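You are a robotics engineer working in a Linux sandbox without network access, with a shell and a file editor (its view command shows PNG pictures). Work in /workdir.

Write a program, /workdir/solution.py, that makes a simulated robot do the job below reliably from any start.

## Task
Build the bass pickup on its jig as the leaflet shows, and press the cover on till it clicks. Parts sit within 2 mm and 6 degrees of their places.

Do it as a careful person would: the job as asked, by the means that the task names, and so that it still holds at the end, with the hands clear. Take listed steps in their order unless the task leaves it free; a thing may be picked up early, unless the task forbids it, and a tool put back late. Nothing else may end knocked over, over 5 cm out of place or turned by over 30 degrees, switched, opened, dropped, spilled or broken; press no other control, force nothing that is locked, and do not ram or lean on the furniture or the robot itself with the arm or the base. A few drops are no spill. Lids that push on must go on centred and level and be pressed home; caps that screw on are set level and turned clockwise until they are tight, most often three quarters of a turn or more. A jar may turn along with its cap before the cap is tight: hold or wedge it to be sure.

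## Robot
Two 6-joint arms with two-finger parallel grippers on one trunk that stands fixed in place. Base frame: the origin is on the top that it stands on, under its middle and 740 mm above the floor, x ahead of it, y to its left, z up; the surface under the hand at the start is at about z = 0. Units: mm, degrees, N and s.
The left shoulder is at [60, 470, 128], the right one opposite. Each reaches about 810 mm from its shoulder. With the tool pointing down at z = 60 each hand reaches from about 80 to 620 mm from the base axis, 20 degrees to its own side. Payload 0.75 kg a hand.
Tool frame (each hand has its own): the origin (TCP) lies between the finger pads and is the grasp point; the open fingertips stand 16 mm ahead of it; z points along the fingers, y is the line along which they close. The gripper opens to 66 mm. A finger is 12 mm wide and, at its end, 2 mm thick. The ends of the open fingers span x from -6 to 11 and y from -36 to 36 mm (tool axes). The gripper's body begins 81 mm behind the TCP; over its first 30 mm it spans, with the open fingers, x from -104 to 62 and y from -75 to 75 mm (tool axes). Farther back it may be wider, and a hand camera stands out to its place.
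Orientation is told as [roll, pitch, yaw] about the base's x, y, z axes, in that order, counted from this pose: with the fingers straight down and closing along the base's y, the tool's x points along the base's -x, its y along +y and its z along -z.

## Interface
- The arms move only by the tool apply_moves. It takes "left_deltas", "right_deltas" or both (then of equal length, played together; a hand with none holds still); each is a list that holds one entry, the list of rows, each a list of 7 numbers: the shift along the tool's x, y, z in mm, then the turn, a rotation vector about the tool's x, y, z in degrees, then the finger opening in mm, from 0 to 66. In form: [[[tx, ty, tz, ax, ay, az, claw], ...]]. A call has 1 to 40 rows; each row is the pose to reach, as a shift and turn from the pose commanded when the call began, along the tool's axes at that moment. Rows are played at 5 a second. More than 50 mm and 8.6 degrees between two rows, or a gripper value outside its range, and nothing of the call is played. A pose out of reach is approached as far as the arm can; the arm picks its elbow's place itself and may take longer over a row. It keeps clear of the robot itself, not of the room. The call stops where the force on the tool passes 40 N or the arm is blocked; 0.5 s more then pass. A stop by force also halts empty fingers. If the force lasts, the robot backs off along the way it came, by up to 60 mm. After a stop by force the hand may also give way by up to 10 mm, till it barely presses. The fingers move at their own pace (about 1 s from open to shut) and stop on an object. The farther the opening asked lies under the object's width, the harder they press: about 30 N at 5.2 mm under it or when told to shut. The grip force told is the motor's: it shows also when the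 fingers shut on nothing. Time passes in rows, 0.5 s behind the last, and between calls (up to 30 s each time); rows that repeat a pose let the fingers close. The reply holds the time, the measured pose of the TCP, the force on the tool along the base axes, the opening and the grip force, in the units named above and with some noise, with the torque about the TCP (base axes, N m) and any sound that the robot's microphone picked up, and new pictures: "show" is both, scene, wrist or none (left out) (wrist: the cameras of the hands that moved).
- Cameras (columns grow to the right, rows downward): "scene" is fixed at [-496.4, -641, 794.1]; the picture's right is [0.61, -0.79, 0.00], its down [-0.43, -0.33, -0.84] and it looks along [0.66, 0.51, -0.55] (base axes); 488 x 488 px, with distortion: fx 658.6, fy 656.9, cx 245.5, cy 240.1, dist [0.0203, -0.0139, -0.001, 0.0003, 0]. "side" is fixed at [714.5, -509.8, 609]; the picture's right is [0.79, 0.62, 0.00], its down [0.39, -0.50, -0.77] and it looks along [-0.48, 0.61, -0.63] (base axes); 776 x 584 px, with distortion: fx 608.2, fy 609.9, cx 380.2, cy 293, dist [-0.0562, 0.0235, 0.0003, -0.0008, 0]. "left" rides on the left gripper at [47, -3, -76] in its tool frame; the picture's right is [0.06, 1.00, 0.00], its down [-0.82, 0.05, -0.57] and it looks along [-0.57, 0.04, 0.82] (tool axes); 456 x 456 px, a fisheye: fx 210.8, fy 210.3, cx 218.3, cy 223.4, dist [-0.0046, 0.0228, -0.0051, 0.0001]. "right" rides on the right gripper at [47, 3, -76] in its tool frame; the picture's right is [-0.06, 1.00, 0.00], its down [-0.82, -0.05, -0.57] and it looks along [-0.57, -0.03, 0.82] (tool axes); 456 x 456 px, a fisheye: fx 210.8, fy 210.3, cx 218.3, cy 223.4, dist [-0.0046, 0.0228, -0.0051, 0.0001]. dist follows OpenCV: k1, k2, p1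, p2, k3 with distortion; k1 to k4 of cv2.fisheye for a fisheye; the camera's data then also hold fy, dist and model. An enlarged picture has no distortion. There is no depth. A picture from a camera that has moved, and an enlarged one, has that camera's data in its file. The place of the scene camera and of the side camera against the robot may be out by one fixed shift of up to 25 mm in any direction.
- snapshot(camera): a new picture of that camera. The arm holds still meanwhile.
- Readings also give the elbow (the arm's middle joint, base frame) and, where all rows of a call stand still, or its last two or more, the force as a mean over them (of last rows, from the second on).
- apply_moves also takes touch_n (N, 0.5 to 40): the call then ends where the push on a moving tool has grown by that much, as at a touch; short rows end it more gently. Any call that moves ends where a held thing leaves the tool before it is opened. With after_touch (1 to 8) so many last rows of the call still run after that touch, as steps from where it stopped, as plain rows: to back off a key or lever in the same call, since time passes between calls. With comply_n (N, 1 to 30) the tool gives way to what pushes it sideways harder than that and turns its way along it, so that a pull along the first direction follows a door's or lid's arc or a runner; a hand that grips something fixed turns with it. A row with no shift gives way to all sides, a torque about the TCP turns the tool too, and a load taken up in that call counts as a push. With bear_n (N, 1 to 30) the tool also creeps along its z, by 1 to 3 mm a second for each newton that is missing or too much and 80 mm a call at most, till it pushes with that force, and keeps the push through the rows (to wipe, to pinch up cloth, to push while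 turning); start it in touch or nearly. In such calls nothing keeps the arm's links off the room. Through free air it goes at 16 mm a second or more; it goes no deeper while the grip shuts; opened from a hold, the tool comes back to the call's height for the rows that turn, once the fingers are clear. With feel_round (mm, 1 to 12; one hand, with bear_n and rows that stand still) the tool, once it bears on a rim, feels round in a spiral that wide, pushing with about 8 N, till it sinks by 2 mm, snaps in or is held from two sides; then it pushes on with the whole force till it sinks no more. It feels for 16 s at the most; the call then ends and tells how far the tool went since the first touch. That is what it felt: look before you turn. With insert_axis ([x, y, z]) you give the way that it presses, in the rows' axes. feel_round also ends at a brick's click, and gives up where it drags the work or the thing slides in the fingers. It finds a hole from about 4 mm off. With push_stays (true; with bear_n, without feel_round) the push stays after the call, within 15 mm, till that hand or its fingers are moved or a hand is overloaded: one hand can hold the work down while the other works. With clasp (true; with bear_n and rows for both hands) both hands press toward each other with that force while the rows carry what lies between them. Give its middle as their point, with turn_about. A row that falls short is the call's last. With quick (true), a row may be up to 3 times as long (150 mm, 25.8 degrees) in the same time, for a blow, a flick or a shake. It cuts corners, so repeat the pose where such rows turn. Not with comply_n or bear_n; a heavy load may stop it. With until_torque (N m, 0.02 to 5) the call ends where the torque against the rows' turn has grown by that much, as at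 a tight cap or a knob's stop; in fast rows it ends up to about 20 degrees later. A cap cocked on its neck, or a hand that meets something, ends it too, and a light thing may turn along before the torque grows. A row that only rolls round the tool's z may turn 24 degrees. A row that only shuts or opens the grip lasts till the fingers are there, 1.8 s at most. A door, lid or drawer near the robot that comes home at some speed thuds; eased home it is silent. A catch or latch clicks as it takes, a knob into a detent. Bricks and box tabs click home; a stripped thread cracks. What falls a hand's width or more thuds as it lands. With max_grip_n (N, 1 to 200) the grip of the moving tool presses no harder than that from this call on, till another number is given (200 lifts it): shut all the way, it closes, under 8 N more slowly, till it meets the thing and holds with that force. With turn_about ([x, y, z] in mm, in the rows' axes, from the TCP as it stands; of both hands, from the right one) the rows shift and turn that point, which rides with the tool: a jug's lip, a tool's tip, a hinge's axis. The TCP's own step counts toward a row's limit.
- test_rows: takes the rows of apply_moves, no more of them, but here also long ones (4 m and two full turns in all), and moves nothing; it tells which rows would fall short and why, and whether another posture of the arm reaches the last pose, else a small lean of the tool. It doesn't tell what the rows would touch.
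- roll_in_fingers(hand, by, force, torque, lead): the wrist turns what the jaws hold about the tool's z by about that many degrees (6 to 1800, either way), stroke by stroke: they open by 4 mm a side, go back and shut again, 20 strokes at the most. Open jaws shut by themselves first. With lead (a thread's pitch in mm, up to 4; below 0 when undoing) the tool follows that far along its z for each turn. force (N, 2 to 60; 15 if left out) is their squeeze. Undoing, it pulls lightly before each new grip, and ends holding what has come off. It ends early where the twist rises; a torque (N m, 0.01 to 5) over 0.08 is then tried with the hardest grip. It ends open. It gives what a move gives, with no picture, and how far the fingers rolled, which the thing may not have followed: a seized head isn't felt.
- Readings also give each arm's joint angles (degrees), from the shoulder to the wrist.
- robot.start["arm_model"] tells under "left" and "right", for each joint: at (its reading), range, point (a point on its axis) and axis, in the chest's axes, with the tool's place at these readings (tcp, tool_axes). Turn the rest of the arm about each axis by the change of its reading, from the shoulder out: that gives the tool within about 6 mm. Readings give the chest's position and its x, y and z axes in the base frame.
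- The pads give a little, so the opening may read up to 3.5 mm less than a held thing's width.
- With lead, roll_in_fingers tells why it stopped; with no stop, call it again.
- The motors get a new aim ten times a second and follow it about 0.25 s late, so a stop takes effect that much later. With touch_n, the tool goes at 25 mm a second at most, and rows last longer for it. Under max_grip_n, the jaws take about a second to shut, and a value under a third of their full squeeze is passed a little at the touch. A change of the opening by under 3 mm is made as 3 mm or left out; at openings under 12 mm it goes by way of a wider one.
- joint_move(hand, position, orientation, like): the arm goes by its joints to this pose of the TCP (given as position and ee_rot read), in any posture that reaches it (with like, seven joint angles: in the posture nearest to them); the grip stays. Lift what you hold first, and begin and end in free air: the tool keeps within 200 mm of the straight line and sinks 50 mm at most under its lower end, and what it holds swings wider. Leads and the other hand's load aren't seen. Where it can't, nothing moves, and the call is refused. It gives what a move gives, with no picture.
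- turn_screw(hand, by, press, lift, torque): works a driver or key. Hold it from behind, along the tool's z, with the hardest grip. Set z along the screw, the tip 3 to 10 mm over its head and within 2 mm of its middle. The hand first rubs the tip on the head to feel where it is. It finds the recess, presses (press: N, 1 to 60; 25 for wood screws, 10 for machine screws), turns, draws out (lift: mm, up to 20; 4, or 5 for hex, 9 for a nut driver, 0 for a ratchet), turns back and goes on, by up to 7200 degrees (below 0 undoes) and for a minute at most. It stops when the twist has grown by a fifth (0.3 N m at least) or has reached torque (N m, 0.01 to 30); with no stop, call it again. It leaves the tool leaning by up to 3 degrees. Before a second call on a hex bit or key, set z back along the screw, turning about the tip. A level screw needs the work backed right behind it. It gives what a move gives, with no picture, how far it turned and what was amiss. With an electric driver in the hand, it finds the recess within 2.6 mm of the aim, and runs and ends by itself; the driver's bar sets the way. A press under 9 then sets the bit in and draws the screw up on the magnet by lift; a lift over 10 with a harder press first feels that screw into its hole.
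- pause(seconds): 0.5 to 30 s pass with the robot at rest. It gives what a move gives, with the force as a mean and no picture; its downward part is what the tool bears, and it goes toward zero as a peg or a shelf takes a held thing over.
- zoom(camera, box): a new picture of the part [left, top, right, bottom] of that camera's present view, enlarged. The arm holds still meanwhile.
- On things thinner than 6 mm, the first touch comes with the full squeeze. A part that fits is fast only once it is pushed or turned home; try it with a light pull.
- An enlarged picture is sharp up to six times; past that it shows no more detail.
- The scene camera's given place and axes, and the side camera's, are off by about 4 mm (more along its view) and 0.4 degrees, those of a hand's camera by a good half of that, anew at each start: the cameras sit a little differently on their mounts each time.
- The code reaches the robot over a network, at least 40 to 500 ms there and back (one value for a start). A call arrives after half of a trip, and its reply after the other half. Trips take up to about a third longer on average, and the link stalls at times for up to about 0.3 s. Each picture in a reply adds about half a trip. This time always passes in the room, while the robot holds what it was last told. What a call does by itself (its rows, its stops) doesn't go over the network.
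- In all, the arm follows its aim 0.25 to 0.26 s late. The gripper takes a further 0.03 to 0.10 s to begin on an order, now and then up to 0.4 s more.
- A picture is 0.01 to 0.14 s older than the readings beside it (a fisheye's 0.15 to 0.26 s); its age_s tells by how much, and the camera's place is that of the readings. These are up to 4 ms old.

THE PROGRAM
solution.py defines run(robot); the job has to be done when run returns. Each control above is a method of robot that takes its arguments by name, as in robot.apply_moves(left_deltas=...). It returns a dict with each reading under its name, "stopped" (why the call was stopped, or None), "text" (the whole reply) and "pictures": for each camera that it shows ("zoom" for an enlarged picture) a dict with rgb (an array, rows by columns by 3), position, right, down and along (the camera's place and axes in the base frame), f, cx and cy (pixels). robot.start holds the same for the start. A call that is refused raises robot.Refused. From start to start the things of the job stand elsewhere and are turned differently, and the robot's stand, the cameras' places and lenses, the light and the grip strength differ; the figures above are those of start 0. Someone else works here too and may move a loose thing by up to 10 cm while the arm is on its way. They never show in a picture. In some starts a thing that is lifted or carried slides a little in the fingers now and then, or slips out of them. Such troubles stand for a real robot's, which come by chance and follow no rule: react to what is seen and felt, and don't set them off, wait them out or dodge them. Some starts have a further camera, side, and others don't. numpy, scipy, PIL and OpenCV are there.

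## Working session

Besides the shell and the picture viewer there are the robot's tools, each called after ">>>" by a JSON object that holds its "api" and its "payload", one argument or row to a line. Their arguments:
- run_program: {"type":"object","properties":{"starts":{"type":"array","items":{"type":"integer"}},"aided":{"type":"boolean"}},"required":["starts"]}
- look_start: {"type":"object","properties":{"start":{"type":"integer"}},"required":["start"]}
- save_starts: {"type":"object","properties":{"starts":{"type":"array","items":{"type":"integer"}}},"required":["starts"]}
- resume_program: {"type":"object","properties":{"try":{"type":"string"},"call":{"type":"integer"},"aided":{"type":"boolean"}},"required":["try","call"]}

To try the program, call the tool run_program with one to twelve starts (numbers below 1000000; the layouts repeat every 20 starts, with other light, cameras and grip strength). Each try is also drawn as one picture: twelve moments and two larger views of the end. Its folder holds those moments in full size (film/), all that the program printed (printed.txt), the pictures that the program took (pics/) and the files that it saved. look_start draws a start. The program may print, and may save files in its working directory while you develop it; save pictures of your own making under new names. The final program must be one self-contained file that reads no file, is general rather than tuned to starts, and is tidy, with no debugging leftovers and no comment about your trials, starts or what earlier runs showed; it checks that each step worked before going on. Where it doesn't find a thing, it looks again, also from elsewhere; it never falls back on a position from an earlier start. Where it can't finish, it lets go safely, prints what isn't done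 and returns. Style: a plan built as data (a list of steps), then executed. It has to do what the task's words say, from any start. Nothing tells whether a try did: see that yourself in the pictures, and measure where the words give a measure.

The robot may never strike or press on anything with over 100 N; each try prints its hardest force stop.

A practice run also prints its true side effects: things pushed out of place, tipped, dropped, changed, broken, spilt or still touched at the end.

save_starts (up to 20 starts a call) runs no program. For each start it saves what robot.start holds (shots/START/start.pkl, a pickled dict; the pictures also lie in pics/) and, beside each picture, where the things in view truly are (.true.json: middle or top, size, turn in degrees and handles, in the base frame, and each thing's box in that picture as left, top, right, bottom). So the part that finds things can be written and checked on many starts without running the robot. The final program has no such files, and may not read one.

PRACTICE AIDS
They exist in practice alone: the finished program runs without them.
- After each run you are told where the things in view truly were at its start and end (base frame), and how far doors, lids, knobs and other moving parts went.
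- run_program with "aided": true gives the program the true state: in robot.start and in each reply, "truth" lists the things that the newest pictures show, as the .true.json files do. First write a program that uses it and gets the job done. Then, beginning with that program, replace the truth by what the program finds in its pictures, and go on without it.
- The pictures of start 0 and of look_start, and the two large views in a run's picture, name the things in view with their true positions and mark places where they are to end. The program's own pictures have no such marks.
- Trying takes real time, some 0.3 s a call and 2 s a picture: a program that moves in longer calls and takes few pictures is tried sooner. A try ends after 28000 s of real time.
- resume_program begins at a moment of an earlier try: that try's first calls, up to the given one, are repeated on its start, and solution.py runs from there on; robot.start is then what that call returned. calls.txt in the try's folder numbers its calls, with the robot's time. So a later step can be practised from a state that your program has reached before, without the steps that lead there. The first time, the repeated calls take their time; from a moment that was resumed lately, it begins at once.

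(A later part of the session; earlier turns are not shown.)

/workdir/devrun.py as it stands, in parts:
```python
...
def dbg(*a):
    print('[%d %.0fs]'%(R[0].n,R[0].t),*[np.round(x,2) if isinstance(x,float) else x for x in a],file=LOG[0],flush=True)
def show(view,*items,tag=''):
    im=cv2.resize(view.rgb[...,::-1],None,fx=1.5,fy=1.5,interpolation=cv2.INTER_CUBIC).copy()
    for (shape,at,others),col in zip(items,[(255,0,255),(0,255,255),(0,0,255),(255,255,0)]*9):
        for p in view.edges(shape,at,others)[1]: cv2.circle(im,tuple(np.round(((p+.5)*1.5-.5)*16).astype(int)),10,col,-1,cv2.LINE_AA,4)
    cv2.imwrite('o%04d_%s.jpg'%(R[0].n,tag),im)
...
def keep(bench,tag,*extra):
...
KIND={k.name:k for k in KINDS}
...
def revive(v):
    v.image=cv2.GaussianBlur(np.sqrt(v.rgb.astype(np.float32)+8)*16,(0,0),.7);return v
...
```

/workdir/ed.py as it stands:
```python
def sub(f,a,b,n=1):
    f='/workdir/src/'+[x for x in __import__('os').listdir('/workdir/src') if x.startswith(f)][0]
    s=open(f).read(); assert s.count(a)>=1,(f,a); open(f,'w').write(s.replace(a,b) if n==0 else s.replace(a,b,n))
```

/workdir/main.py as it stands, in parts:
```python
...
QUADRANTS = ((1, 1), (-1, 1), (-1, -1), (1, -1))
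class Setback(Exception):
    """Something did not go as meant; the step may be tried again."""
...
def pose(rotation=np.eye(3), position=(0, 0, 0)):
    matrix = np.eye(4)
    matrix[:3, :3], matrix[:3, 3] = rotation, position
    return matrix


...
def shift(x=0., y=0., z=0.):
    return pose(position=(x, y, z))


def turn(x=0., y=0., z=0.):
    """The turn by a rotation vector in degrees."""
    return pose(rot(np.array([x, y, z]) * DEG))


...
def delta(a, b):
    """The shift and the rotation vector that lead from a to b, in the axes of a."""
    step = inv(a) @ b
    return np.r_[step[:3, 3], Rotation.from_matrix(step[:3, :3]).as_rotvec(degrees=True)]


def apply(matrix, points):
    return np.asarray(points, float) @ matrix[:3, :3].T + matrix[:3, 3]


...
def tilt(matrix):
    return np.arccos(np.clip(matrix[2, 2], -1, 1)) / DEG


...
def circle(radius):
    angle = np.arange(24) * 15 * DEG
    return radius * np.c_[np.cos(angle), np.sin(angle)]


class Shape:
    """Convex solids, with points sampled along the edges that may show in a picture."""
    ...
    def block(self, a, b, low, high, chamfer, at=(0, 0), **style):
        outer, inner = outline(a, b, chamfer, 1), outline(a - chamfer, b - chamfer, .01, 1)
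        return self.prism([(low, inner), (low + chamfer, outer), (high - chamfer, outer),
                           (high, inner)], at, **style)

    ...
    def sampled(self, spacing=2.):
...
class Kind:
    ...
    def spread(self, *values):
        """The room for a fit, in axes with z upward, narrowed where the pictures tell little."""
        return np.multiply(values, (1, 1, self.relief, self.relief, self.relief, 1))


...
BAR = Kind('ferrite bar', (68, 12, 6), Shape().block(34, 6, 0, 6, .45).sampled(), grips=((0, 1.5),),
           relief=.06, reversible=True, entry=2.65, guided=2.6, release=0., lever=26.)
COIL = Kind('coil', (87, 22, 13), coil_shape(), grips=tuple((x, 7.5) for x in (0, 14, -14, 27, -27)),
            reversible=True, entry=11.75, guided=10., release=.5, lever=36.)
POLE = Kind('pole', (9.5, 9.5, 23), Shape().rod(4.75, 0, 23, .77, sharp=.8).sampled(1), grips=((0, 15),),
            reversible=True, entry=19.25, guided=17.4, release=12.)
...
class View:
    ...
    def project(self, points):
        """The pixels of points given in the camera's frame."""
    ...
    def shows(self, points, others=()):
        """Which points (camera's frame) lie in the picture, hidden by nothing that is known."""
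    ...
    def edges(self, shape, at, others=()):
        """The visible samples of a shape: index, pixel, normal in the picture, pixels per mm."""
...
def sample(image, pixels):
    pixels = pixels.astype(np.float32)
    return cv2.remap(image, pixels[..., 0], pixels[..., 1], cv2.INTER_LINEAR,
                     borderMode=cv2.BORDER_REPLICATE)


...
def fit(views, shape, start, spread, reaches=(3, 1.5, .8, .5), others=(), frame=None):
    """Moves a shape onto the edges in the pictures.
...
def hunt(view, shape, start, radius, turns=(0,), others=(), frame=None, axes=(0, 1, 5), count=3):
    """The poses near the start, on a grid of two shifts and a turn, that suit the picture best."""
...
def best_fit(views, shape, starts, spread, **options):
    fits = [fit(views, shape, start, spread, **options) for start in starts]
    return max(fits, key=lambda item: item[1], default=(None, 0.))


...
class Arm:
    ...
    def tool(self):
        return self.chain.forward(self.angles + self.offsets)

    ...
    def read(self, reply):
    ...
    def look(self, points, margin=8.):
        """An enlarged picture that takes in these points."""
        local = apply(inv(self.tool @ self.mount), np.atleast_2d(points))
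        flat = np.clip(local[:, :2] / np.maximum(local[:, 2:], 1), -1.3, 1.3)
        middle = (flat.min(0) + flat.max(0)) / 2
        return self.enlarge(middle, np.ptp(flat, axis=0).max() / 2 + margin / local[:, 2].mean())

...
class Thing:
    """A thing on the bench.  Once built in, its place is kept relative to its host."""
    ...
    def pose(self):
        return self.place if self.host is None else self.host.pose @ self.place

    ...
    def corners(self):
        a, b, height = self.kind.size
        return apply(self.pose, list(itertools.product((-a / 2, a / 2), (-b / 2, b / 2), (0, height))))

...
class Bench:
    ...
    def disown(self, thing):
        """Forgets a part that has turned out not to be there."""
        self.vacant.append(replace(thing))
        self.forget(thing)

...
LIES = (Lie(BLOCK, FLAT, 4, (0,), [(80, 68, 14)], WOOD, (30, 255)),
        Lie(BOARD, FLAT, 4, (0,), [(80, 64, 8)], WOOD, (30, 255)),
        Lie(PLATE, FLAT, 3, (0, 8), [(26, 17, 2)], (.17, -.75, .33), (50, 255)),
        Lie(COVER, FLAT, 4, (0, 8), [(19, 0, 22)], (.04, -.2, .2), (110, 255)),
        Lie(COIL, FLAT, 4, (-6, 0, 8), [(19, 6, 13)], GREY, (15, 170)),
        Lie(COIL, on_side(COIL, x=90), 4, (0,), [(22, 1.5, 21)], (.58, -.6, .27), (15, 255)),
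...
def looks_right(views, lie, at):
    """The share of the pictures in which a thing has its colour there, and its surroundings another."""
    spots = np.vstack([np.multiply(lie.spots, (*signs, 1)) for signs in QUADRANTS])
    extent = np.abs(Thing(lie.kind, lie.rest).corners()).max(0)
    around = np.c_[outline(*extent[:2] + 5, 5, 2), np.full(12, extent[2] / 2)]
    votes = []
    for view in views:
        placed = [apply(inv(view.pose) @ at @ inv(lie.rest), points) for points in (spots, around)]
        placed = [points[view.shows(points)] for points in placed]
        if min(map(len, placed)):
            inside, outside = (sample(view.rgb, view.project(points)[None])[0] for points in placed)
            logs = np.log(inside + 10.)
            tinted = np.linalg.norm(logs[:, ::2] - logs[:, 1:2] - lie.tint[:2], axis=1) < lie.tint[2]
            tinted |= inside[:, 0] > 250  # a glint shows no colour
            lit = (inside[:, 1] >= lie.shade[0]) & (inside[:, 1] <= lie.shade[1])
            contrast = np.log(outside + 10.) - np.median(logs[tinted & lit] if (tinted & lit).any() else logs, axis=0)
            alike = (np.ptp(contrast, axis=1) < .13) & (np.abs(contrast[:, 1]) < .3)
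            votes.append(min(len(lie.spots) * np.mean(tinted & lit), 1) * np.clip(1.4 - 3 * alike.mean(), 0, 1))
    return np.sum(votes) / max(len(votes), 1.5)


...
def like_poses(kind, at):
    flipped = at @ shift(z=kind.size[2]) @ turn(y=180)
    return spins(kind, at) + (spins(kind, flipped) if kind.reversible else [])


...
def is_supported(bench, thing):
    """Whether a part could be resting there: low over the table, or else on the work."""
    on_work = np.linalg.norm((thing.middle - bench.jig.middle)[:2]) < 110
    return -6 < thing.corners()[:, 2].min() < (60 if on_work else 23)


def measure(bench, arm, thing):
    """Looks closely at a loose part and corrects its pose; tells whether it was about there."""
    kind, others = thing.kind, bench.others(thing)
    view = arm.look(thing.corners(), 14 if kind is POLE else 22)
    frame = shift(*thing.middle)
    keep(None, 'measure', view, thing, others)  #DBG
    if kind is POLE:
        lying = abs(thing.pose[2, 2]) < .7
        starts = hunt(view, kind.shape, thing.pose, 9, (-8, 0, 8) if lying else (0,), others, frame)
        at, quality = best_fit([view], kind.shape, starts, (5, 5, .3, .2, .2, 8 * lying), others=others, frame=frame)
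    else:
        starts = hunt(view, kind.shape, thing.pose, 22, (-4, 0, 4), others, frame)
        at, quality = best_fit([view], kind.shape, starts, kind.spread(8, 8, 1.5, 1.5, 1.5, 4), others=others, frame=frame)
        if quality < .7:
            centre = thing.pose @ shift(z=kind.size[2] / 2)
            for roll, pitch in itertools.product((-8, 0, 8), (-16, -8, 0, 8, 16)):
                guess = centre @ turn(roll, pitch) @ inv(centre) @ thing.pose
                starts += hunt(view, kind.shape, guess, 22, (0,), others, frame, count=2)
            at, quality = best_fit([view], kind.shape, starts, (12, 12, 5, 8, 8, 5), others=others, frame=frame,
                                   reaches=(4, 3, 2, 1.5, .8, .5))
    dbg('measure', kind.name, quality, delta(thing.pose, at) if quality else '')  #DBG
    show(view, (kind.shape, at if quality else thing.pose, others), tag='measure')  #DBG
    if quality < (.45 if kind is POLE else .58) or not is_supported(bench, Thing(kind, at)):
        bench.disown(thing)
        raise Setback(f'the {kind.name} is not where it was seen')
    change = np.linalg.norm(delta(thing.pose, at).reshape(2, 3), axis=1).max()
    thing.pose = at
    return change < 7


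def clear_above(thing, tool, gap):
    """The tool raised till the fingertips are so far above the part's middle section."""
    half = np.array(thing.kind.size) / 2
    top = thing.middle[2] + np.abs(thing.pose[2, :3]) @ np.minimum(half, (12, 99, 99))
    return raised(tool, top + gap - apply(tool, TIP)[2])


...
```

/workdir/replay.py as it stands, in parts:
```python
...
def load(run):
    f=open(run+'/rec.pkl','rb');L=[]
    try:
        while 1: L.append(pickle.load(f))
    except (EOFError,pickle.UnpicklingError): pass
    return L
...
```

View /workdir/v/a.png

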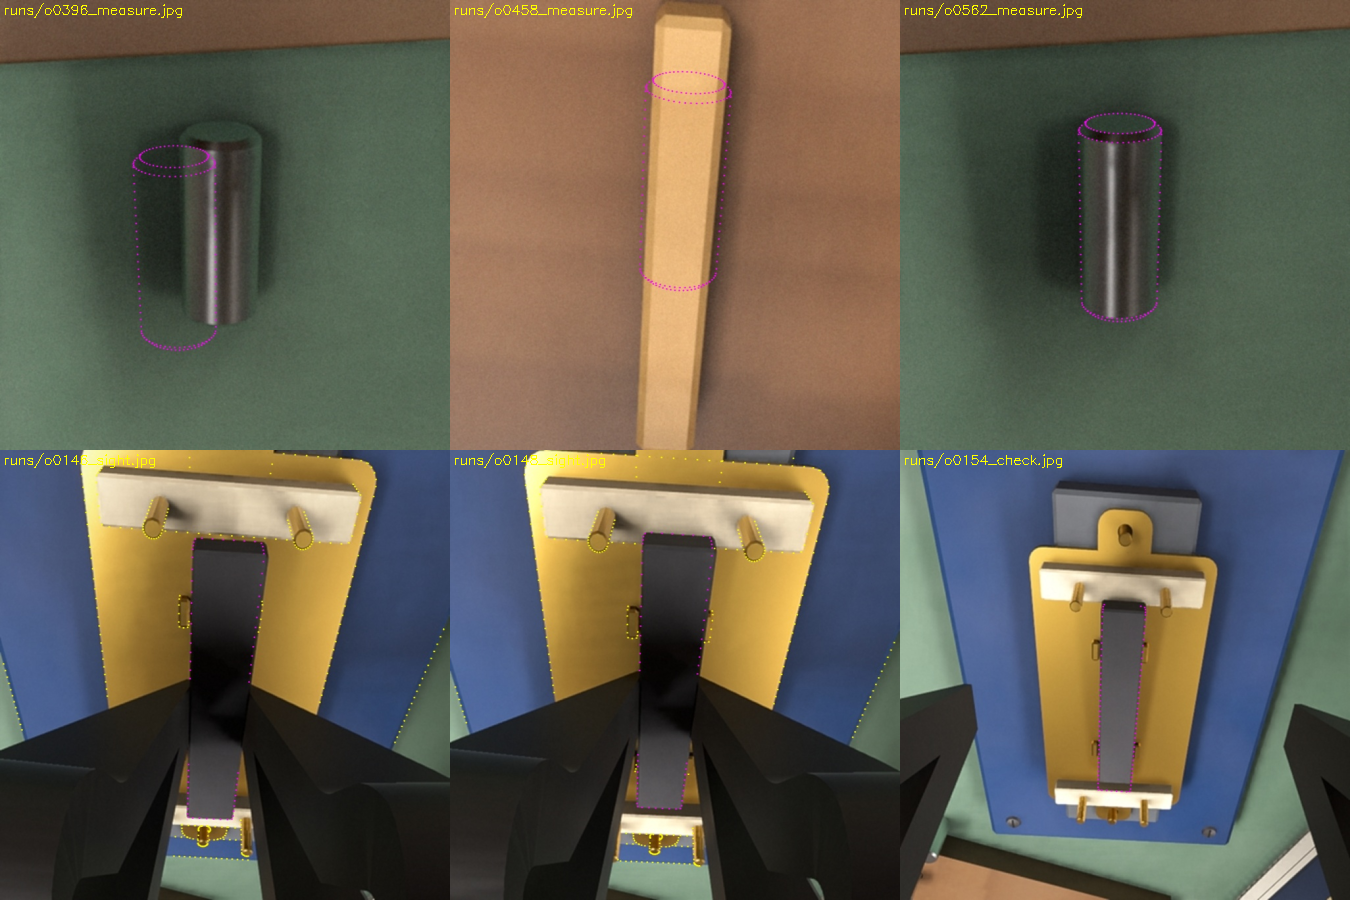

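```bash
cd /workdir && python - <<'E'
from ed import sub
s=open('src/j_taking.py').read()
a=s.index('def measure');b=s.index('def clear_above')
s=s[:a]+'''def fit_loose(view, thing, others):
    """The pose of a loose part in a close picture, and the share of its edges that were found."""
    kind, frame = thing.kind, shift(*thing.middle)
    if kind is POLE:
        lying = abs(thing.pose[2, 2]) < .7
        starts = hunt(view, kind.shape, thing.pose, 9, (-8, 0, 8) if lying else (0,), others, frame, count=9)
        return best_fit([view], kind.shape, [thing.pose] + starts, (5, 5, .3, .2, .2, 8 * lying),
                        others=others, frame=frame, reaches=(2, 1.5, .8, .5))
    starts = hunt(view, kind.shape, thing.pose, 22, (-4, 0, 4), others, frame)
    at, quality = best_fit([view], kind.shape, starts, kind.spread(8, 8, 1.5, 1.5, 1.5, 4), others=others, frame=frame)
    if quality > .7:
        return at, quality
    centre = thing.pose @ shift(z=kind.size[2] / 2)
    for roll, pitch in itertools.product((-8, 0, 8), (-16, -8, 0, 8, 16)):
        guess = centre @ turn(roll, pitch) @ inv(centre) @ thing.pose
        starts += hunt(view, kind.shape, guess, 22, (0,), others, frame, count=2)
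    leaning = best_fit([view], kind.shape, starts, (12, 12, 5, 8, 8, 5), others=others, frame=frame,
                       reaches=(4, 3, 2, 1.5, .8, .5))
    return leaning if leaning[1] > quality + (.25 if kind is BAR else .05) else (at, quality)


def measure(bench, arm, thing):
    """Looks closely at a loose part and corrects its pose; tells whether it was about there."""
    kind, others = thing.kind, bench.others(thing)
    view = arm.look(thing.corners(), 14 if kind is POLE else 22)
    keep(None, 'measure', view, thing, others)  #DBG
    at, quality = fit_loose(view, thing, others)
    dbg('measure', kind.name, quality, delta(thing.pose, at) if quality else '')  #DBG
    show(view, (kind.shape, at if quality else thing.pose, others), tag='measure')  #DBG
    if quality < (.45 if kind is POLE else .55) or not is_supported(bench, Thing(kind, at)):
        bench.disown(thing)
        raise Setback(f'the {kind.name} is not where it was seen')
    change = np.linalg.norm(delta(thing.pose, at).reshape(2, 3), axis=1).max()
    thing.pose = at
    return change < 7


'''+s[b:]
open('src/j_taking.py','w').write(s)
sub('h_', '''            tinted |= inside[:, 0] > 250  # a glint shows no colour
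''','''            tinted |= (inside[:, 0] > 250) & (lie.kind is COIL)  # copper glints white
''')
E
python build.py; cat > an18.py <<'E'
import sys,glob,re
from devrun import *
from main import *
kinds=sys.argv[1].split(',');pat=sys.argv[2:]
for d in pat:
  L={int(l[1:].split()[0]):l.split('] ',1)[1].strip() for l in open(d+'/dbg.txt') if '] measure' in l}
  for f in sorted(glob.glob(d+'/k*_measure.pkl')):
    v,(kn,P),oth=pickle.load(open(f,'rb'));n=int(re.search(r'k(\d+)_',f).group(1))
    if kn.split()[-1] not in kinds: continue
    revive(v);k=KIND[kn];th=Thing(k,P);oth=[(KIND[a].shape,b) for a,b in oth]
    at,q=fit_loose(v,th,oth)
    if at is None: print(d[5:],n,'none');continue
    lie,like=min(((l,p) for l in LIES if l.kind is k for p in like_poses(k,at)),key=lambda a:tilt(a[1]@inv(a[0].rest)))
    spots=np.vstack([np.multiply(lie.spots,(*sg,1)) for sg in QUADRANTS]);p=apply(inv(v.pose)@like@inv(lie.rest),spots);p=p[v.shows(p,oth)]
    c=sample(v.rgb,v.project(p)[None])[0] if len(p) else np.zeros((1,3));lg=np.log(c+10.);t=lg[:,::2]-lg[:,1:2]
    print(d[5:],n,kn[-4:],'%.2f'%q,delta(P,at),'| old',L.get(n,'').split(kn)[-1][:5],'tilt %.0f'%tilt(lie.rest),'look %.2f'%(1.5*looks_right([v],lie,like)),'tint',np.median(t,0),'g',int(np.median(c[:,1])),flush=True)
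E
export OMP_NUM_THREADS=1; python an18.py bar runs/018* runs/02[01]* > v/p6a.txt & python an18.py pole runs/021* > v/p6b.txt; wait; cat v/p6a.txt v/p6b.txt
```

```text
018_start20 128  bar 0.65 [-0.27 -0.62 -0.01 -0.   -0.   -0.16] | old  0.73 tilt 0 look 1.00 tint [-0.06  0.08] g 78
018_start20 130  bar 0.67 [ 0.81  0.13 -0.12 -0.01  0.   -0.05] | old  0.8  tilt 0 look 1.00 tint [-0.06  0.09] g 74
018_start23 120  bar 0.62 [-1.24 -0.33 -0.05 -0.    0.02 -0.34] | old  0.71 tilt 0 look 1.00 tint [-0.03  0.03] g 70
018_start25 125  bar 0.65 [ 2.52  0.07 -0.04 -0.    0.02  0.14] | old  0.82 tilt 0 look 1.00 tint [0.04 0.02] g 56
018_start25 127  bar 0.64 [ 1.95 -0.24 -0.31 -0.01 -0.   -0.05] | old  0.73 tilt 0 look 1.00 tint [0.05 0.02] g 60
018_start25 129  bar 0.78 [ 0.06 -0.25 -0.06  0.    0.02  0.03] | old  0.78 tilt 0 look 1.00 tint [0.04 0.02] g 55
018_start28 132  bar 0.64 [-0.28  0.84 -0.05  0.    0.02  1.4 ] | old  0.75 tilt 0 look 1.00 tint [0.01 0.04] g 68
020_start22 130  bar 0.66 [-0.95  0.07 -0.03 -0.    0.01  0.06] | old  0.76 tilt 0 look 1.00 tint [-0.02  0.04] g 69
020_start26 137  bar 0.59 [-1.48 -0.23 -0.04 -0.    0.02 -0.26] | old  0.8  tilt 0 look 1.00 tint [-0.01 -0.06] g 64
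020_start26 139  bar 0.65 [ 6.58  1.27  1.26 -0.01 -0.01  0.05] | old  0.85 tilt 0 look 1.00 tint [ 0.01 -0.04] g 58
020_start26 141  bar 0.88 [ 0.6  -0.02  0.07  0.01 -0.02  0.1 ] | old  0.88 tilt 0 look 1.00 tint [-0.01 -0.04] g 65
020_start29 132  bar 0.66 [-0.59  0.24 -0.04 -0.    0.02 -0.08] | old  0.77 tilt 0 look 1.00 tint [0.05 0.01] g 69
020_start29 199  bar 0.70 [-2.32  1.45 -0.02  0.    0.02 -0.38] | old  0.79 tilt 0 look 1.00 tint [0.07 0.01] g 63
020_start30 137  bar 0.67 [ 0.28 -0.09 -0.05 -0.    0.02 -0.24] | old  0.73 tilt 0 look 1.00 tint [-0.01 -0.02] g 69
020_start31 132  bar 0.74 [ 0.13  0.94 -0.05 -0.    0.02 -0.21] | old  0.74 tilt 0 look 1.00 tint [-0.02  0.06] g 84
020_start32 284  bar 0.76 [ 1.32  0.88 -0.02  0.    0.02  0.02] | old  0.76 tilt 0 look 1.00 tint [-0.01  0.07] g 59
020_start48 133  bar 0.57 [ 1.92 -0.67 -0.02  0.   -0.    0.33] | old  0.8  tilt 0 look 1.00 tint [0.04 0.02] g 68
021_start14 138  bar 0.73 [ 0.39  0.61 -0.05 -0.    0.02 -0.06] | old  0.73 tilt 0 look 1.00 tint [0.01 0.06] g 86
021_start16 136  bar 0.76 [-0.04 -1.15 -0.04  0.    0.02 -0.11] | old  0.76 tilt 0 look 1.00 tint [-0.01  0.02] g 66
021_start19 138  bar 0.63 [-0.76 -0.62 -0.04  0.    0.01  0.01] | old  0.78 tilt 0 look 1.00 tint [ 0.07 -0.03] g 83
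021_start22 133  bar 0.61 [-0.95  0.05 -0.03 -0.    0.02  0.11] | old  0.75 tilt 0 look 1.00 tint [-0.01  0.02] g 69
021_start26 135  bar 0.63 [-1.2   0.19 -0.05  0.    0.02 -0.16] | old  0.79 tilt 0 look 1.00 tint [-0.02 -0.05] g 67
021_start26 137  bar 0.64 [ 7.62  1.54  1.48 -0.1  -0.01  0.53] | old  0.81 tilt 0 look 1.00 tint [-0.01 -0.05] g 63
021_start26 139  bar 0.84 [-0.28 -0.11  0.05  0.   -0.02 -0.  ] | old  0.84 tilt 0 look 1.00 tint [-0.01 -0.07] g 61
021_start29 134  bar 0.66 [-0.65 -0.19 -0.03 -0.    0.01 -0.05] | old  0.79 tilt 0 look 1.00 tint [ 0.05 -0.01] g 74
021_start29 200  bar 0.83 [ 0.09 -2.67 -0.   -0.    0.02 -0.18] | old  0.83 tilt 0 look 1.00 tint [0.06 0.  ] g 79
021_start33 133  bar 0.64 [ 1.86  1.22 -0.03  0.    0.01  1.43] | old  0.83 tilt 0 look 1.00 tint [ 0. -0.] g 72
021_start33 135  bar 0.65 [ 2.3  -0.15  0.31 -0.   -0.    0.05] | old  0.79 tilt 0 look 1.00 tint [0.   0.03] g 84
021_start48 135  bar 0.59 [ 0.33 -0.64 -0.04 -0.    0.01  1.02] | old  0.77 tilt 0 look 1.00 tint [0.03 0.01] g 72
021_start14 209 pole 0.76 [-0.04 -0.26  0.13  0.16 -0.13  0.  ] | old  0.76 tilt 0 look 1.00 tint [ 0.   -0.01] g 141
021_start14 238 pole 0.72 [-1.02  0.31  0.28  0.04  0.35  0.  ] | old  0.72 tilt 0 look 1.00 tint [-0.   -0.01] g 176
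021_start14 262 pole 0.73 [-0.52  1.03  0.2   0.13 -0.04  0.  ] | old  0.74 tilt 0 look 1.00 tint [ 0.01 -0.01] g 221
021_start14 284 pole 0.81 [-0.1  -0.04 -0.14  0.18 -0.28  0.  ] | old  0.81 tilt 0 look 1.00 tint [ 0.03 -0.02] g 243
021_start14 306 pole 0.74 [-0.04  0.28 -0.15  0.14 -0.15  0.  ] | old  0.74 tilt 0 look 1.00 tint [ 0.01 -0.  ] g 140
021_start14 337 pole 0.70 [-0.48  0.7   0.07  0.08  0.4  -0.  ] | old  0.7  tilt 0 look 1.00 tint [ 0.02 -0.01] g 134
021_start14 360 pole 0.65 [-0.54  0.47 -0.27  0.05 -0.29 -0.  ] | old  0.65 tilt 0 look 1.00 tint [ 0.05 -0.06] g 72
021_start14 385 pole 0.65 [-0.78 -1.65  0.67 -3.93  0.17 -0.02] | old  0.66 tilt 90 look 1.00 tint [ 0.02 -0.08] g 79
021_start14 399 pole 0.63 [ 0.65  0.03 -0.45 -0.25  0.12  0.01] | old  0.63 tilt 90 look 1.00 tint [ 0.01 -0.03] g 88
021_start14 415 pole 0.79 [ 0.22 -0.57  0.34  0.09  0.06 -0.  ] | old  0.79 tilt 0 look 1.00 tint [0.01 0.01] g 162
021_start16 206 pole 0.77 [ 0.96  0.99 -0.04  0.08 -0.08  0.  ] | old  0.77 tilt 0 look 1.00 tint [ 0.01 -0.03] g 63
021_start16 237 pole 0.81 [-0.81  1.63  0.29 -0.02  0.35  0.  ] | old  0.8  tilt 0 look 1.00 tint [-0.03  0.01] g 120
021_start16 258 pole 0.76 [-0.85  1.31 -0.27 -0.1  -0.06 -0.  ] | old  0.76 tilt 0 look 1.00 tint [-0.02  0.01] g 250
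021_start16 283 pole 0.75 [-0.83  1.03 -0.24 -0.08  0.02 -0.  ] | old  0.75 tilt 0 look 1.00 tint [-0.02  0.01] g 245
021_start16 307 pole 0.75 [-1.32  0.4  -0.35 -0.11 -0.1  -0.  ] | old  0.75 tilt 0 look 1.00 tint [-0.04  0.02] g 134
021_start16 331 pole 0.75 [ 0.7   1.79 -0.25 -0.02 -0.06 -0.  ] | old  0.75 tilt 0 look 1.00 tint [ 0.03 -0.06] g 73
021_start16 352 pole 0.77 [ 0.2   1.09 -0.6  -0.02 -0.09 -0.  ] | old  0.77 tilt 0 look 1.00 tint [ 0.01 -0.03] g 71
021_start16 375 pole 0.65 [-0.58  1.62 -1.2  -0.41 -0.33  0.  ] | old  0.65 tilt 0 look 1.00 tint [ 0. -0.] g 255
021_start19 271 pole 0.76 [-0.2   0.19  0.18 -0.02 -0.11 -0.  ] | old  0.76 tilt 0 look 1.00 tint [ 0.04 -0.04] g 138
021_start19 295 pole 0.69 [-0.26  1.06  0.12 -0.11 -0.05 -0.  ] | old  0.69 tilt 0 look 1.00 tint [ 0.06 -0.05] g 76
021_start19 318 pole 0.56 [-0.34  0.12 -0.3   3.92 -0.06 -0.01] | old  0.56 tilt 90 look 0.00 tint [ 0.17 -0.36] g 212
021_start22 287 pole 0.79 [ 0.37  0.39  0.2  -0.02  0.05  0.  ] | old  0.79 tilt 0 look 1.00 tint [ 0.   -0.01] g 159
021_start22 310 pole 0.77 [ 0.58  0.22 -0.02  0.   -0.08 -0.  ] | old  0.77 tilt 0 look 1.00 tint [ 0.   -0.01] g 143
021_start22 330 pole 0.74 [ 0.22 -0.56  0.13 -0.06 -0.03  0.  ] | old  0.75 tilt 0 look 1.00 tint [0.   0.01] g 239
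021_start22 352 pole 0.74 [ 0.27 -1.65  0.2  -0.1   0.01  0.  ] | old  0.74 tilt 0 look 1.00 tint [0. 0.] g 255
021_start22 376 pole 0.76 [ 0.26  0.67  0.59 -0.02 -0.   -0.  ] | old  0.76 tilt 0 look 1.00 tint [0. 0.] g 254
021_start22 408 pole 0.76 [ 0.68 -3.29  0.04 -0.04 -0.06 -0.  ] | old  0.76 tilt 0 look 1.00 tint [ 0.01 -0.01] g 158
021_start22 430 pole 0.71 [ 0.33  0.18  0.17 -0.15 -0.04 -0.  ] | old  0.71 tilt 0 look 1.00 tint [ 0.06 -0.09] g 69
021_start22 452 pole 0.60 [ 0.7   0.59  0.03 -0.03  0.03  0.  ] | old  0.6  tilt 0 look 1.00 tint [ 0.04 -0.05] g 74
021_start26 228 pole 0.83 [ 0.57  0.36  0.58 -0.18  0.29  0.  ] | old  0.83 tilt 0 look 1.00 tint [ 0.01 -0.06] g 225
021_start26 248 pole 0.76 [ 0.5   0.4   0.25 -0.17 -0.01  0.  ] | old  0.75 tilt 0 look 1.00 tint [0. 0.] g 255
021_start26 269 pole 0.60 [-0.48  2.5  -0.69  5.19  0.25  0.01] | old  0.6  tilt 90 look 1.00 tint [ 0.02 -0.1 ] g 82
021_start26 285 pole 0.70 [ 0.15  0.41  0.94 -0.24  0.13 -0.  ] | old  0.7  tilt 90 look 1.00 tint [-0.   -0.08] g 147
021_start26 302 pole 0.71 [ 3.41  1.18  0.28  0.05 -0.16  0.  ] | old  0.71 tilt 0 look 1.00 tint [ 0.   -0.08] g 107
021_start26 335 pole 0.74 [ 0.35  0.16  0.17 -0.21  0.   -0.  ] | old  0.74 tilt 0 look 1.00 tint [0. 0.] g 255
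021_start26 356 pole 0.78 [-0.04 -0.39  0.1  -0.13 -0.05 -0.  ] | old  0.79 tilt 0 look 1.00 tint [ 0.   -0.05] g 213
021_start26 377 pole 0.78 [ 0.54 -0.21  0.18 -0.11 -0.06 -0.  ] | old  0.77 tilt 0 look 1.00 tint [ 0.01 -0.05] g 226
021_start26 401 pole 0.75 [ 0.68  0.12  0.18 -0.18  0.01 -0.  ] | old  0.75 tilt 0 look 1.00 tint [ 0.06 -0.13] g 76
021_start26 422 pole 0.71 [ 0.53  0.12 -0.1  -0.21 -0.07  0.  ] | old  0.71 tilt 0 look 1.00 tint [0. 0.] g 254
021_start29 272 pole 0.64 [-0.19  1.14  0.17 -0.03 -0.19  0.  ] | old  0.64 tilt 0 look 1.00 tint [ 0.07 -0.04] g 116
021_start29 299 pole 0.65 [ 0.99  0.38  0.34 -0.06 -0.03  0.  ] | old  0.65 tilt 0 look 1.00 tint [-0.01  0.  ] g 218
021_start29 328 pole 0.76 [ 0.41  0.55 -0.21 -0.12  0.05  0.  ] | old  0.75 tilt 0 look 1.00 tint [-0.01  0.01] g 223
021_start29 351 pole 0.73 [-0.29 -0.09 -0.01 -0.1   0.03 -0.  ] | old  0.73 tilt 0 look 1.00 tint [-0.01  0.  ] g 226
021_start29 373 pole 0.67 [-0.    0.58 -0.14 -0.14 -0.09  0.  ] | old  0.67 tilt 0 look 1.00 tint [ 0.06 -0.08] g 62
021_start29 396 pole 0.65 [-0.73 -1.6  -1.04 -3.8   0.18 -0.  ] | old  0.4  tilt 90 look 1.00 tint [ 0.05 -0.1 ] g 68
021_start29 458 pole 0.46 [ 0.46  0.87  7.65  0.35  0.03 -0.  ] | old  0.28 tilt 90 look 0.00 tint [ 0.23 -0.37] g 184
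021_start29 537 pole 0.64 [ 0.3   0.58 -0.3  -0.04 -0.07 -0.  ] | old  0.64 tilt 0 look 1.00 tint [-0.01  0.  ] g 215
021_start29 562 pole 0.65 [-0.83 -1.49 -0.04 -3.6   0.25 -0.02] | old  0.64 tilt 90 look 1.00 tint [ 0.02 -0.09] g 59
021_start29 579 pole 0.61 [ 0.81  2.63  1.89 -0.16  0.21 -0.01] | old  0.6  tilt 90 look 1.00 tint [ 0.   -0.05] g 136
021_start29 599 pole 0.67 [ 0.32 -1.95  0.61 -0.2   0.28  0.  ] | old  0.67 tilt 0 look 1.00 tint [ 0.08 -0.04] g 144
021_start29 621 pole 0.67 [-0.42  1.08 -0.2   0.09  0.03  0.  ] | old  0.68 tilt 0 look 1.00 tint [ 0.02 -0.03] g 83
021_start33 205 pole 0.71 [-0.09  0.65 -0.26  0.07 -0.05  0.  ] | old  0.71 tilt 0 look 1.00 tint [ 0.01 -0.05] g 65
021_start33 227 pole 0.71 [-1.01  0.71 -0.64  0.05 -0.11  0.  ] | old  0.7  tilt 0 look 1.00 tint [ 0.01 -0.03] g 64
021_start33 250 pole 0.82 [-0.79  1.68  0.14  0.16  0.31 -0.  ] | old  0.81 tilt 0 look 1.00 tint [ 0.03 -0.08] g 54
021_start33 274 pole 0.74 [ 0.58 -1.32 -1.29  0.28 -0.47  0.  ] | old  0.74 tilt 0 look 1.00 tint [-0.01 -0.  ] g 204
021_start33 297 pole 0.72 [-0.98  0.89 -0.92 -0.08 -0.09 -0.  ] | old  0.72 tilt 0 look 1.00 tint [ 0.   -0.03] g 67
021_start33 323 pole 0.73 [-0.   -1.42 -1.45  0.23 -0.49 -0.  ] | old  0.73 tilt 0 look 1.00 tint [-0. -0.] g 201
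021_start33 345 pole 0.69 [-1.67 -2.42  1.82  4.92  0.19 -0.07] | old  0.69 tilt 90 look 1.00 tint [ 0.   -0.14] g 56
021_start33 362 pole 0.71 [-0.16 -0.67  0.89 -0.19 -0.03 -0.  ] | old  0.71 tilt 90 look 1.00 tint [-0.   -0.04] g 135
021_start33 382 pole 0.68 [ 0.44 -0.38  0.3  -0.    0.28 -0.  ] | old  0.67 tilt 0 look 1.00 tint [ 0.01 -0.04] g 71
021_start33 405 pole 0.76 [-0.01  1.25 -1.7   0.29 -0.41 -0.  ] | old  0.76 tilt 0 look 1.00 tint [ 0.06 -0.09] g 69
```

```bash
cd /workdir && grep -h "measure ferr" runs/018*/dbg.txt runs/02[01]*/dbg.txt | cut -c1-100 | sed 's/measure ferrite bar//'; cat > an19.py <<'E'
import sys,glob,re
from devrun import *
from main import *
T=[]
for f in sys.argv[1:]:
    v,(kn,P),oth=pickle.load(open(f,'rb'))
    revive(v);k=KIND[kn];th=Thing(k,P);oth=[(KIND[a].shape,b) for a,b in oth]
    at,q=fit_loose(v,th,oth);px=v.edges(k.shape,at,oth)[1];S=2.2
    im=cv2.resize(v.rgb[...,::-1],None,fx=S,fy=S,interpolation=cv2.INTER_CUBIC).copy();im=(255*(im/255)**.6).astype(np.uint8)
    for p in px: cv2.circle(im,tuple(np.round(((p+.5)*S-.5)*16).astype(int)),12,(255,0,255),-1,cv2.LINE_AA,4)
    c=px.mean(0)*S;T.append(cv2.getRectSubPix(im,(330,900),(float(c[0]),float(c[1]))))
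cv2.imwrite('v/a.png',np.hstack(T))
E
python an19.py runs/021_start48/k0135_measure.pkl runs/021_start29/k0134_measure.pkl runs/021_start22/k0133_measure.pkl runs/021_start26/k0135_measure.pkl
```

```text
[128 292s]  0.73 [ 0.7  -0.64 -4.95 -1.12 -9.56 -0.42]
[130 294s]  0.8 [ 0.21  0.03  2.63 -0.54  6.76  0.07]
[120 273s]  0.71 [-0.95 -0.37 -2.02 -0.66 -2.21 -0.4 ]
[125 291s]  0.82 [ 3.69  0.02 -5.44 -0.64 -9.37  0.17]
[127 294s]  0.73 [ 0.55 -0.25  3.01 -1.31  6.93 -0.26]
[129 297s]  0.78 [ 0.06 -0.25 -0.06  0.    0.02  0.03]
[132 272s]  0.75 [ 0.23  0.88 -1.59  0.45 -0.69  1.44]
[130 306s]  0.76 [-0.43 -0.12 -3.17 -1.99 -5.61  0.07]
[137 289s]  0.8 [ -0.4   -0.05  -5.97   0.07 -10.5   -0.6 ]
[139 298s]  0.85 [ -1.34   1.17   4.58  -3.06 -10.94   0.03]
[141 300s]  0.88 [ 0.6  -0.02  0.07  0.01 -0.02  0.1 ]
[132 280s]  0.77 [-0.06  0.19 -2.95  1.69 -4.47  0.37]
[199 401s]  0.79 [-2.64  1.67 -2.44  0.63  6.05 -0.08]
[137 318s]  0.73 [ 0.64 -0.26 -1.98 -2.94 -2.59 -0.54]
[132 302s]  0.74 [ 0.13  0.94 -0.05 -0.    0.02 -0.21]
[284 591s]  0.76 [ 1.32  0.88 -0.02  0.    0.02  0.02]
[133 281s]  0.8 [ 1.88 -0.58 -3.2   1.3  -2.66  0.47]
[138 316s]  0.73 [ 0.39  0.61 -0.05 -0.    0.02 -0.06]
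[136 287s]  0.76 [-0.04 -1.15 -0.04  0.    0.02 -0.11]
[138 344s]  0.78 [-0.22 -0.92 -3.28 -2.23 -5.86  0.1 ]
[133 310s]  0.75 [-0.74 -0.15 -2.99 -2.27 -6.1   0.02]
[135 285s]  0.79 [ -0.11   0.2   -5.74  -0.84 -10.84  -0.52]
[137 293s]  0.81 [ -0.82   1.42   5.55  -0.41 -10.06   0.45]
[139 296s]  0.84 [-0.28 -0.11  0.05  0.   -0.02 -0.  ]
[134 282s]  0.79 [-0.05 -0.5  -3.39 -1.11 -5.92  0.32]
[200 429s]  0.83 [ 0.09 -2.67 -0.   -0.    0.02 -0.18]
[133 267s]  0.83 [ 0.81  1.42 -3.04  0.18  7.56  1.94]
[135 270s]  0.79 [-0.34  0.    0.75  2.02  1.36  0.11]
[135 284s]  0.77 [ 1.6  -0.6  -3.68  0.5  -2.82  1.16]
```

View /workdir/v/a.png

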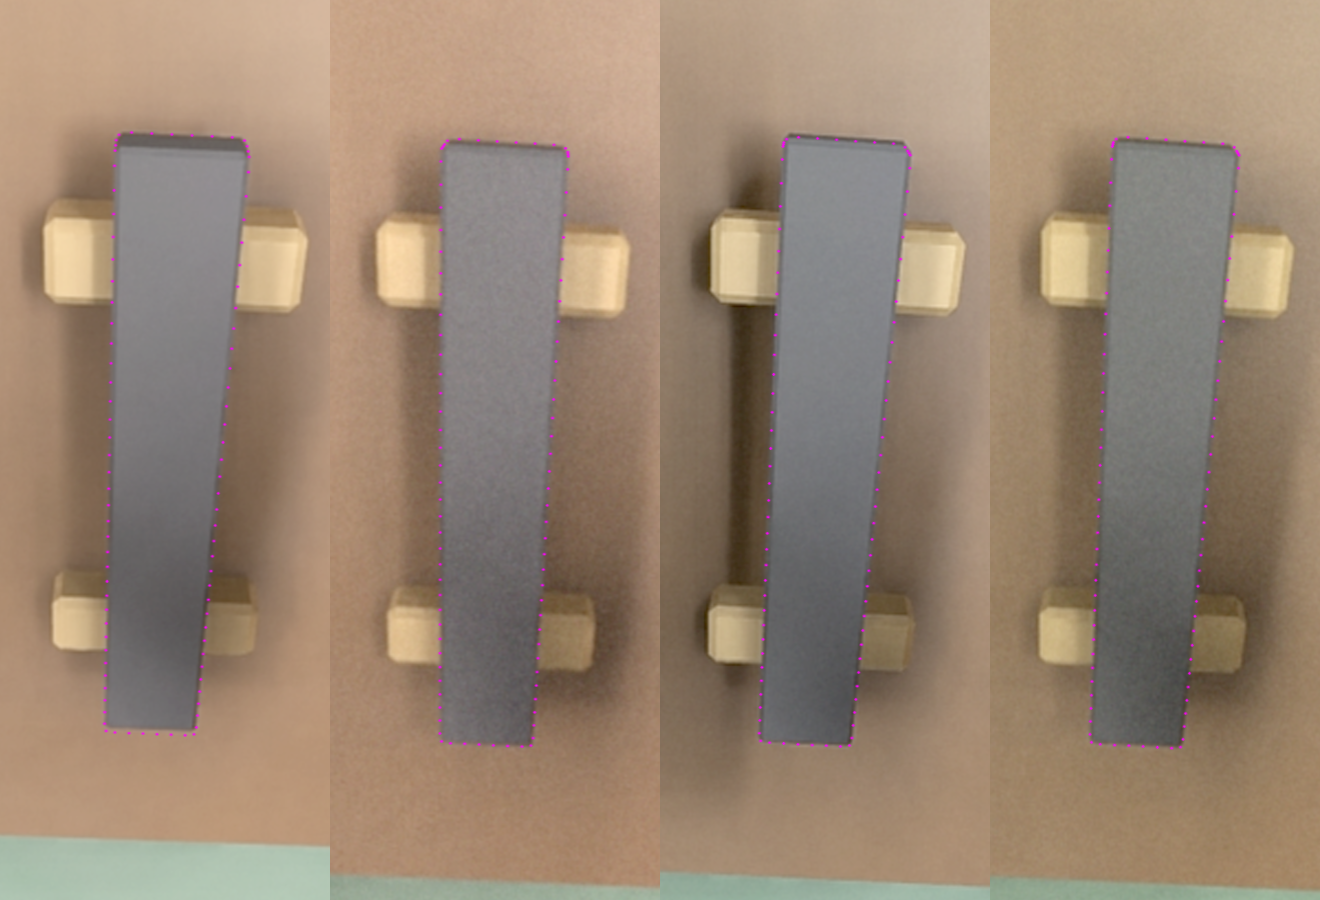

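```bash
cd /workdir && cat > an20.py <<'E'
import sys,glob,re
from devrun import *
from main import *
D=[]
for d in sorted(glob.glob('runs/018*')+glob.glob('runs/02[01]*')):
    for f in sorted(glob.glob(d+'/k0[12]*_measure.pkl')):
        v,(kn,P),oth=pickle.load(open(f,'rb'))
        if kn=='ferrite bar' and tilt(P)<1:
            revive(v);oth=[(KIND[a].shape,b) for a,b in oth];D.append((v,fit_loose(v,Thing(BAR,P),oth)[0],oth));break
print(len(D))
for a,b,c in [(34,6,.45),(34,5.9,.45),(34,5.8,.45),(34,5.7,.45),(34,5.6,.45),(33.8,5.8,.45),(34.2,5.8,.45),(34,5.8,.2),(34,5.9,.2),(34,6,.8)]:
    sh=Shape().block(a,b,0,6,c).sampled();q=[];fr=[]
    for v,at,oth in D:
        q.append(fit([v],sh,at,BAR.spread(8,8,1.5,1.5,1.5,4),others=oth)[1])
        a2,q2=fit([v],sh,at,(8,8,5,1,8,4),others=oth);fr.append([q2,*delta(at,a2)[[2,4]]*[1,np.sign(at[:3,0]@v.tool[:3,0])]])
    print(a,b,c,'q mean %.2f min %.2f'%(np.mean(q),min(q)),'free',np.mean(fr,0),np.std(fr,0))
E
python an20.py
```

```text
19
34 6 0.45 q mean 0.66 min 0.56 free [ 0.74 -2.58  3.54] [0.04 1.58 3.25]
34 5.9 0.45 q mean 0.70 min 0.60 free [ 0.74 -1.31  1.61] [0.05 1.72 3.34]
34 5.8 0.45 q mean 0.67 min 0.54 free [ 0.69  0.98 -2.05] [0.05 0.85 1.29]
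34 5.7 0.45 q mean 0.69 min 0.52 free [ 0.69  2.28 -3.7 ] [0.07 1.1  1.52]
34 5.6 0.45 q mean 0.59 min 0.29 free [ 0.7   4.05 -5.81] [0.06 0.71 1.05]
33.8 5.8 0.45 q mean 0.67 min 0.59 free [ 0.71  0.85 -0.86] [0.06 1.12 1.83]
34.2 5.8 0.45 q mean 0.63 min 0.54 free [ 0.68  1.05 -2.97] [0.05 0.79 1.05]
34 5.8 0.2 q mean 0.66 min 0.58 free [ 0.72 -0.02 -1.01] [0.05 1.46 2.58]
34 5.9 0.2 q mean 0.69 min 0.58 free [ 0.74 -1.69  1.6 ] [0.05 1.59 3.22]
34 6 0.8 q mean 0.67 min 0.58 free [ 0.73 -2.16  3.62] [0.04 1.39 2.85]
```

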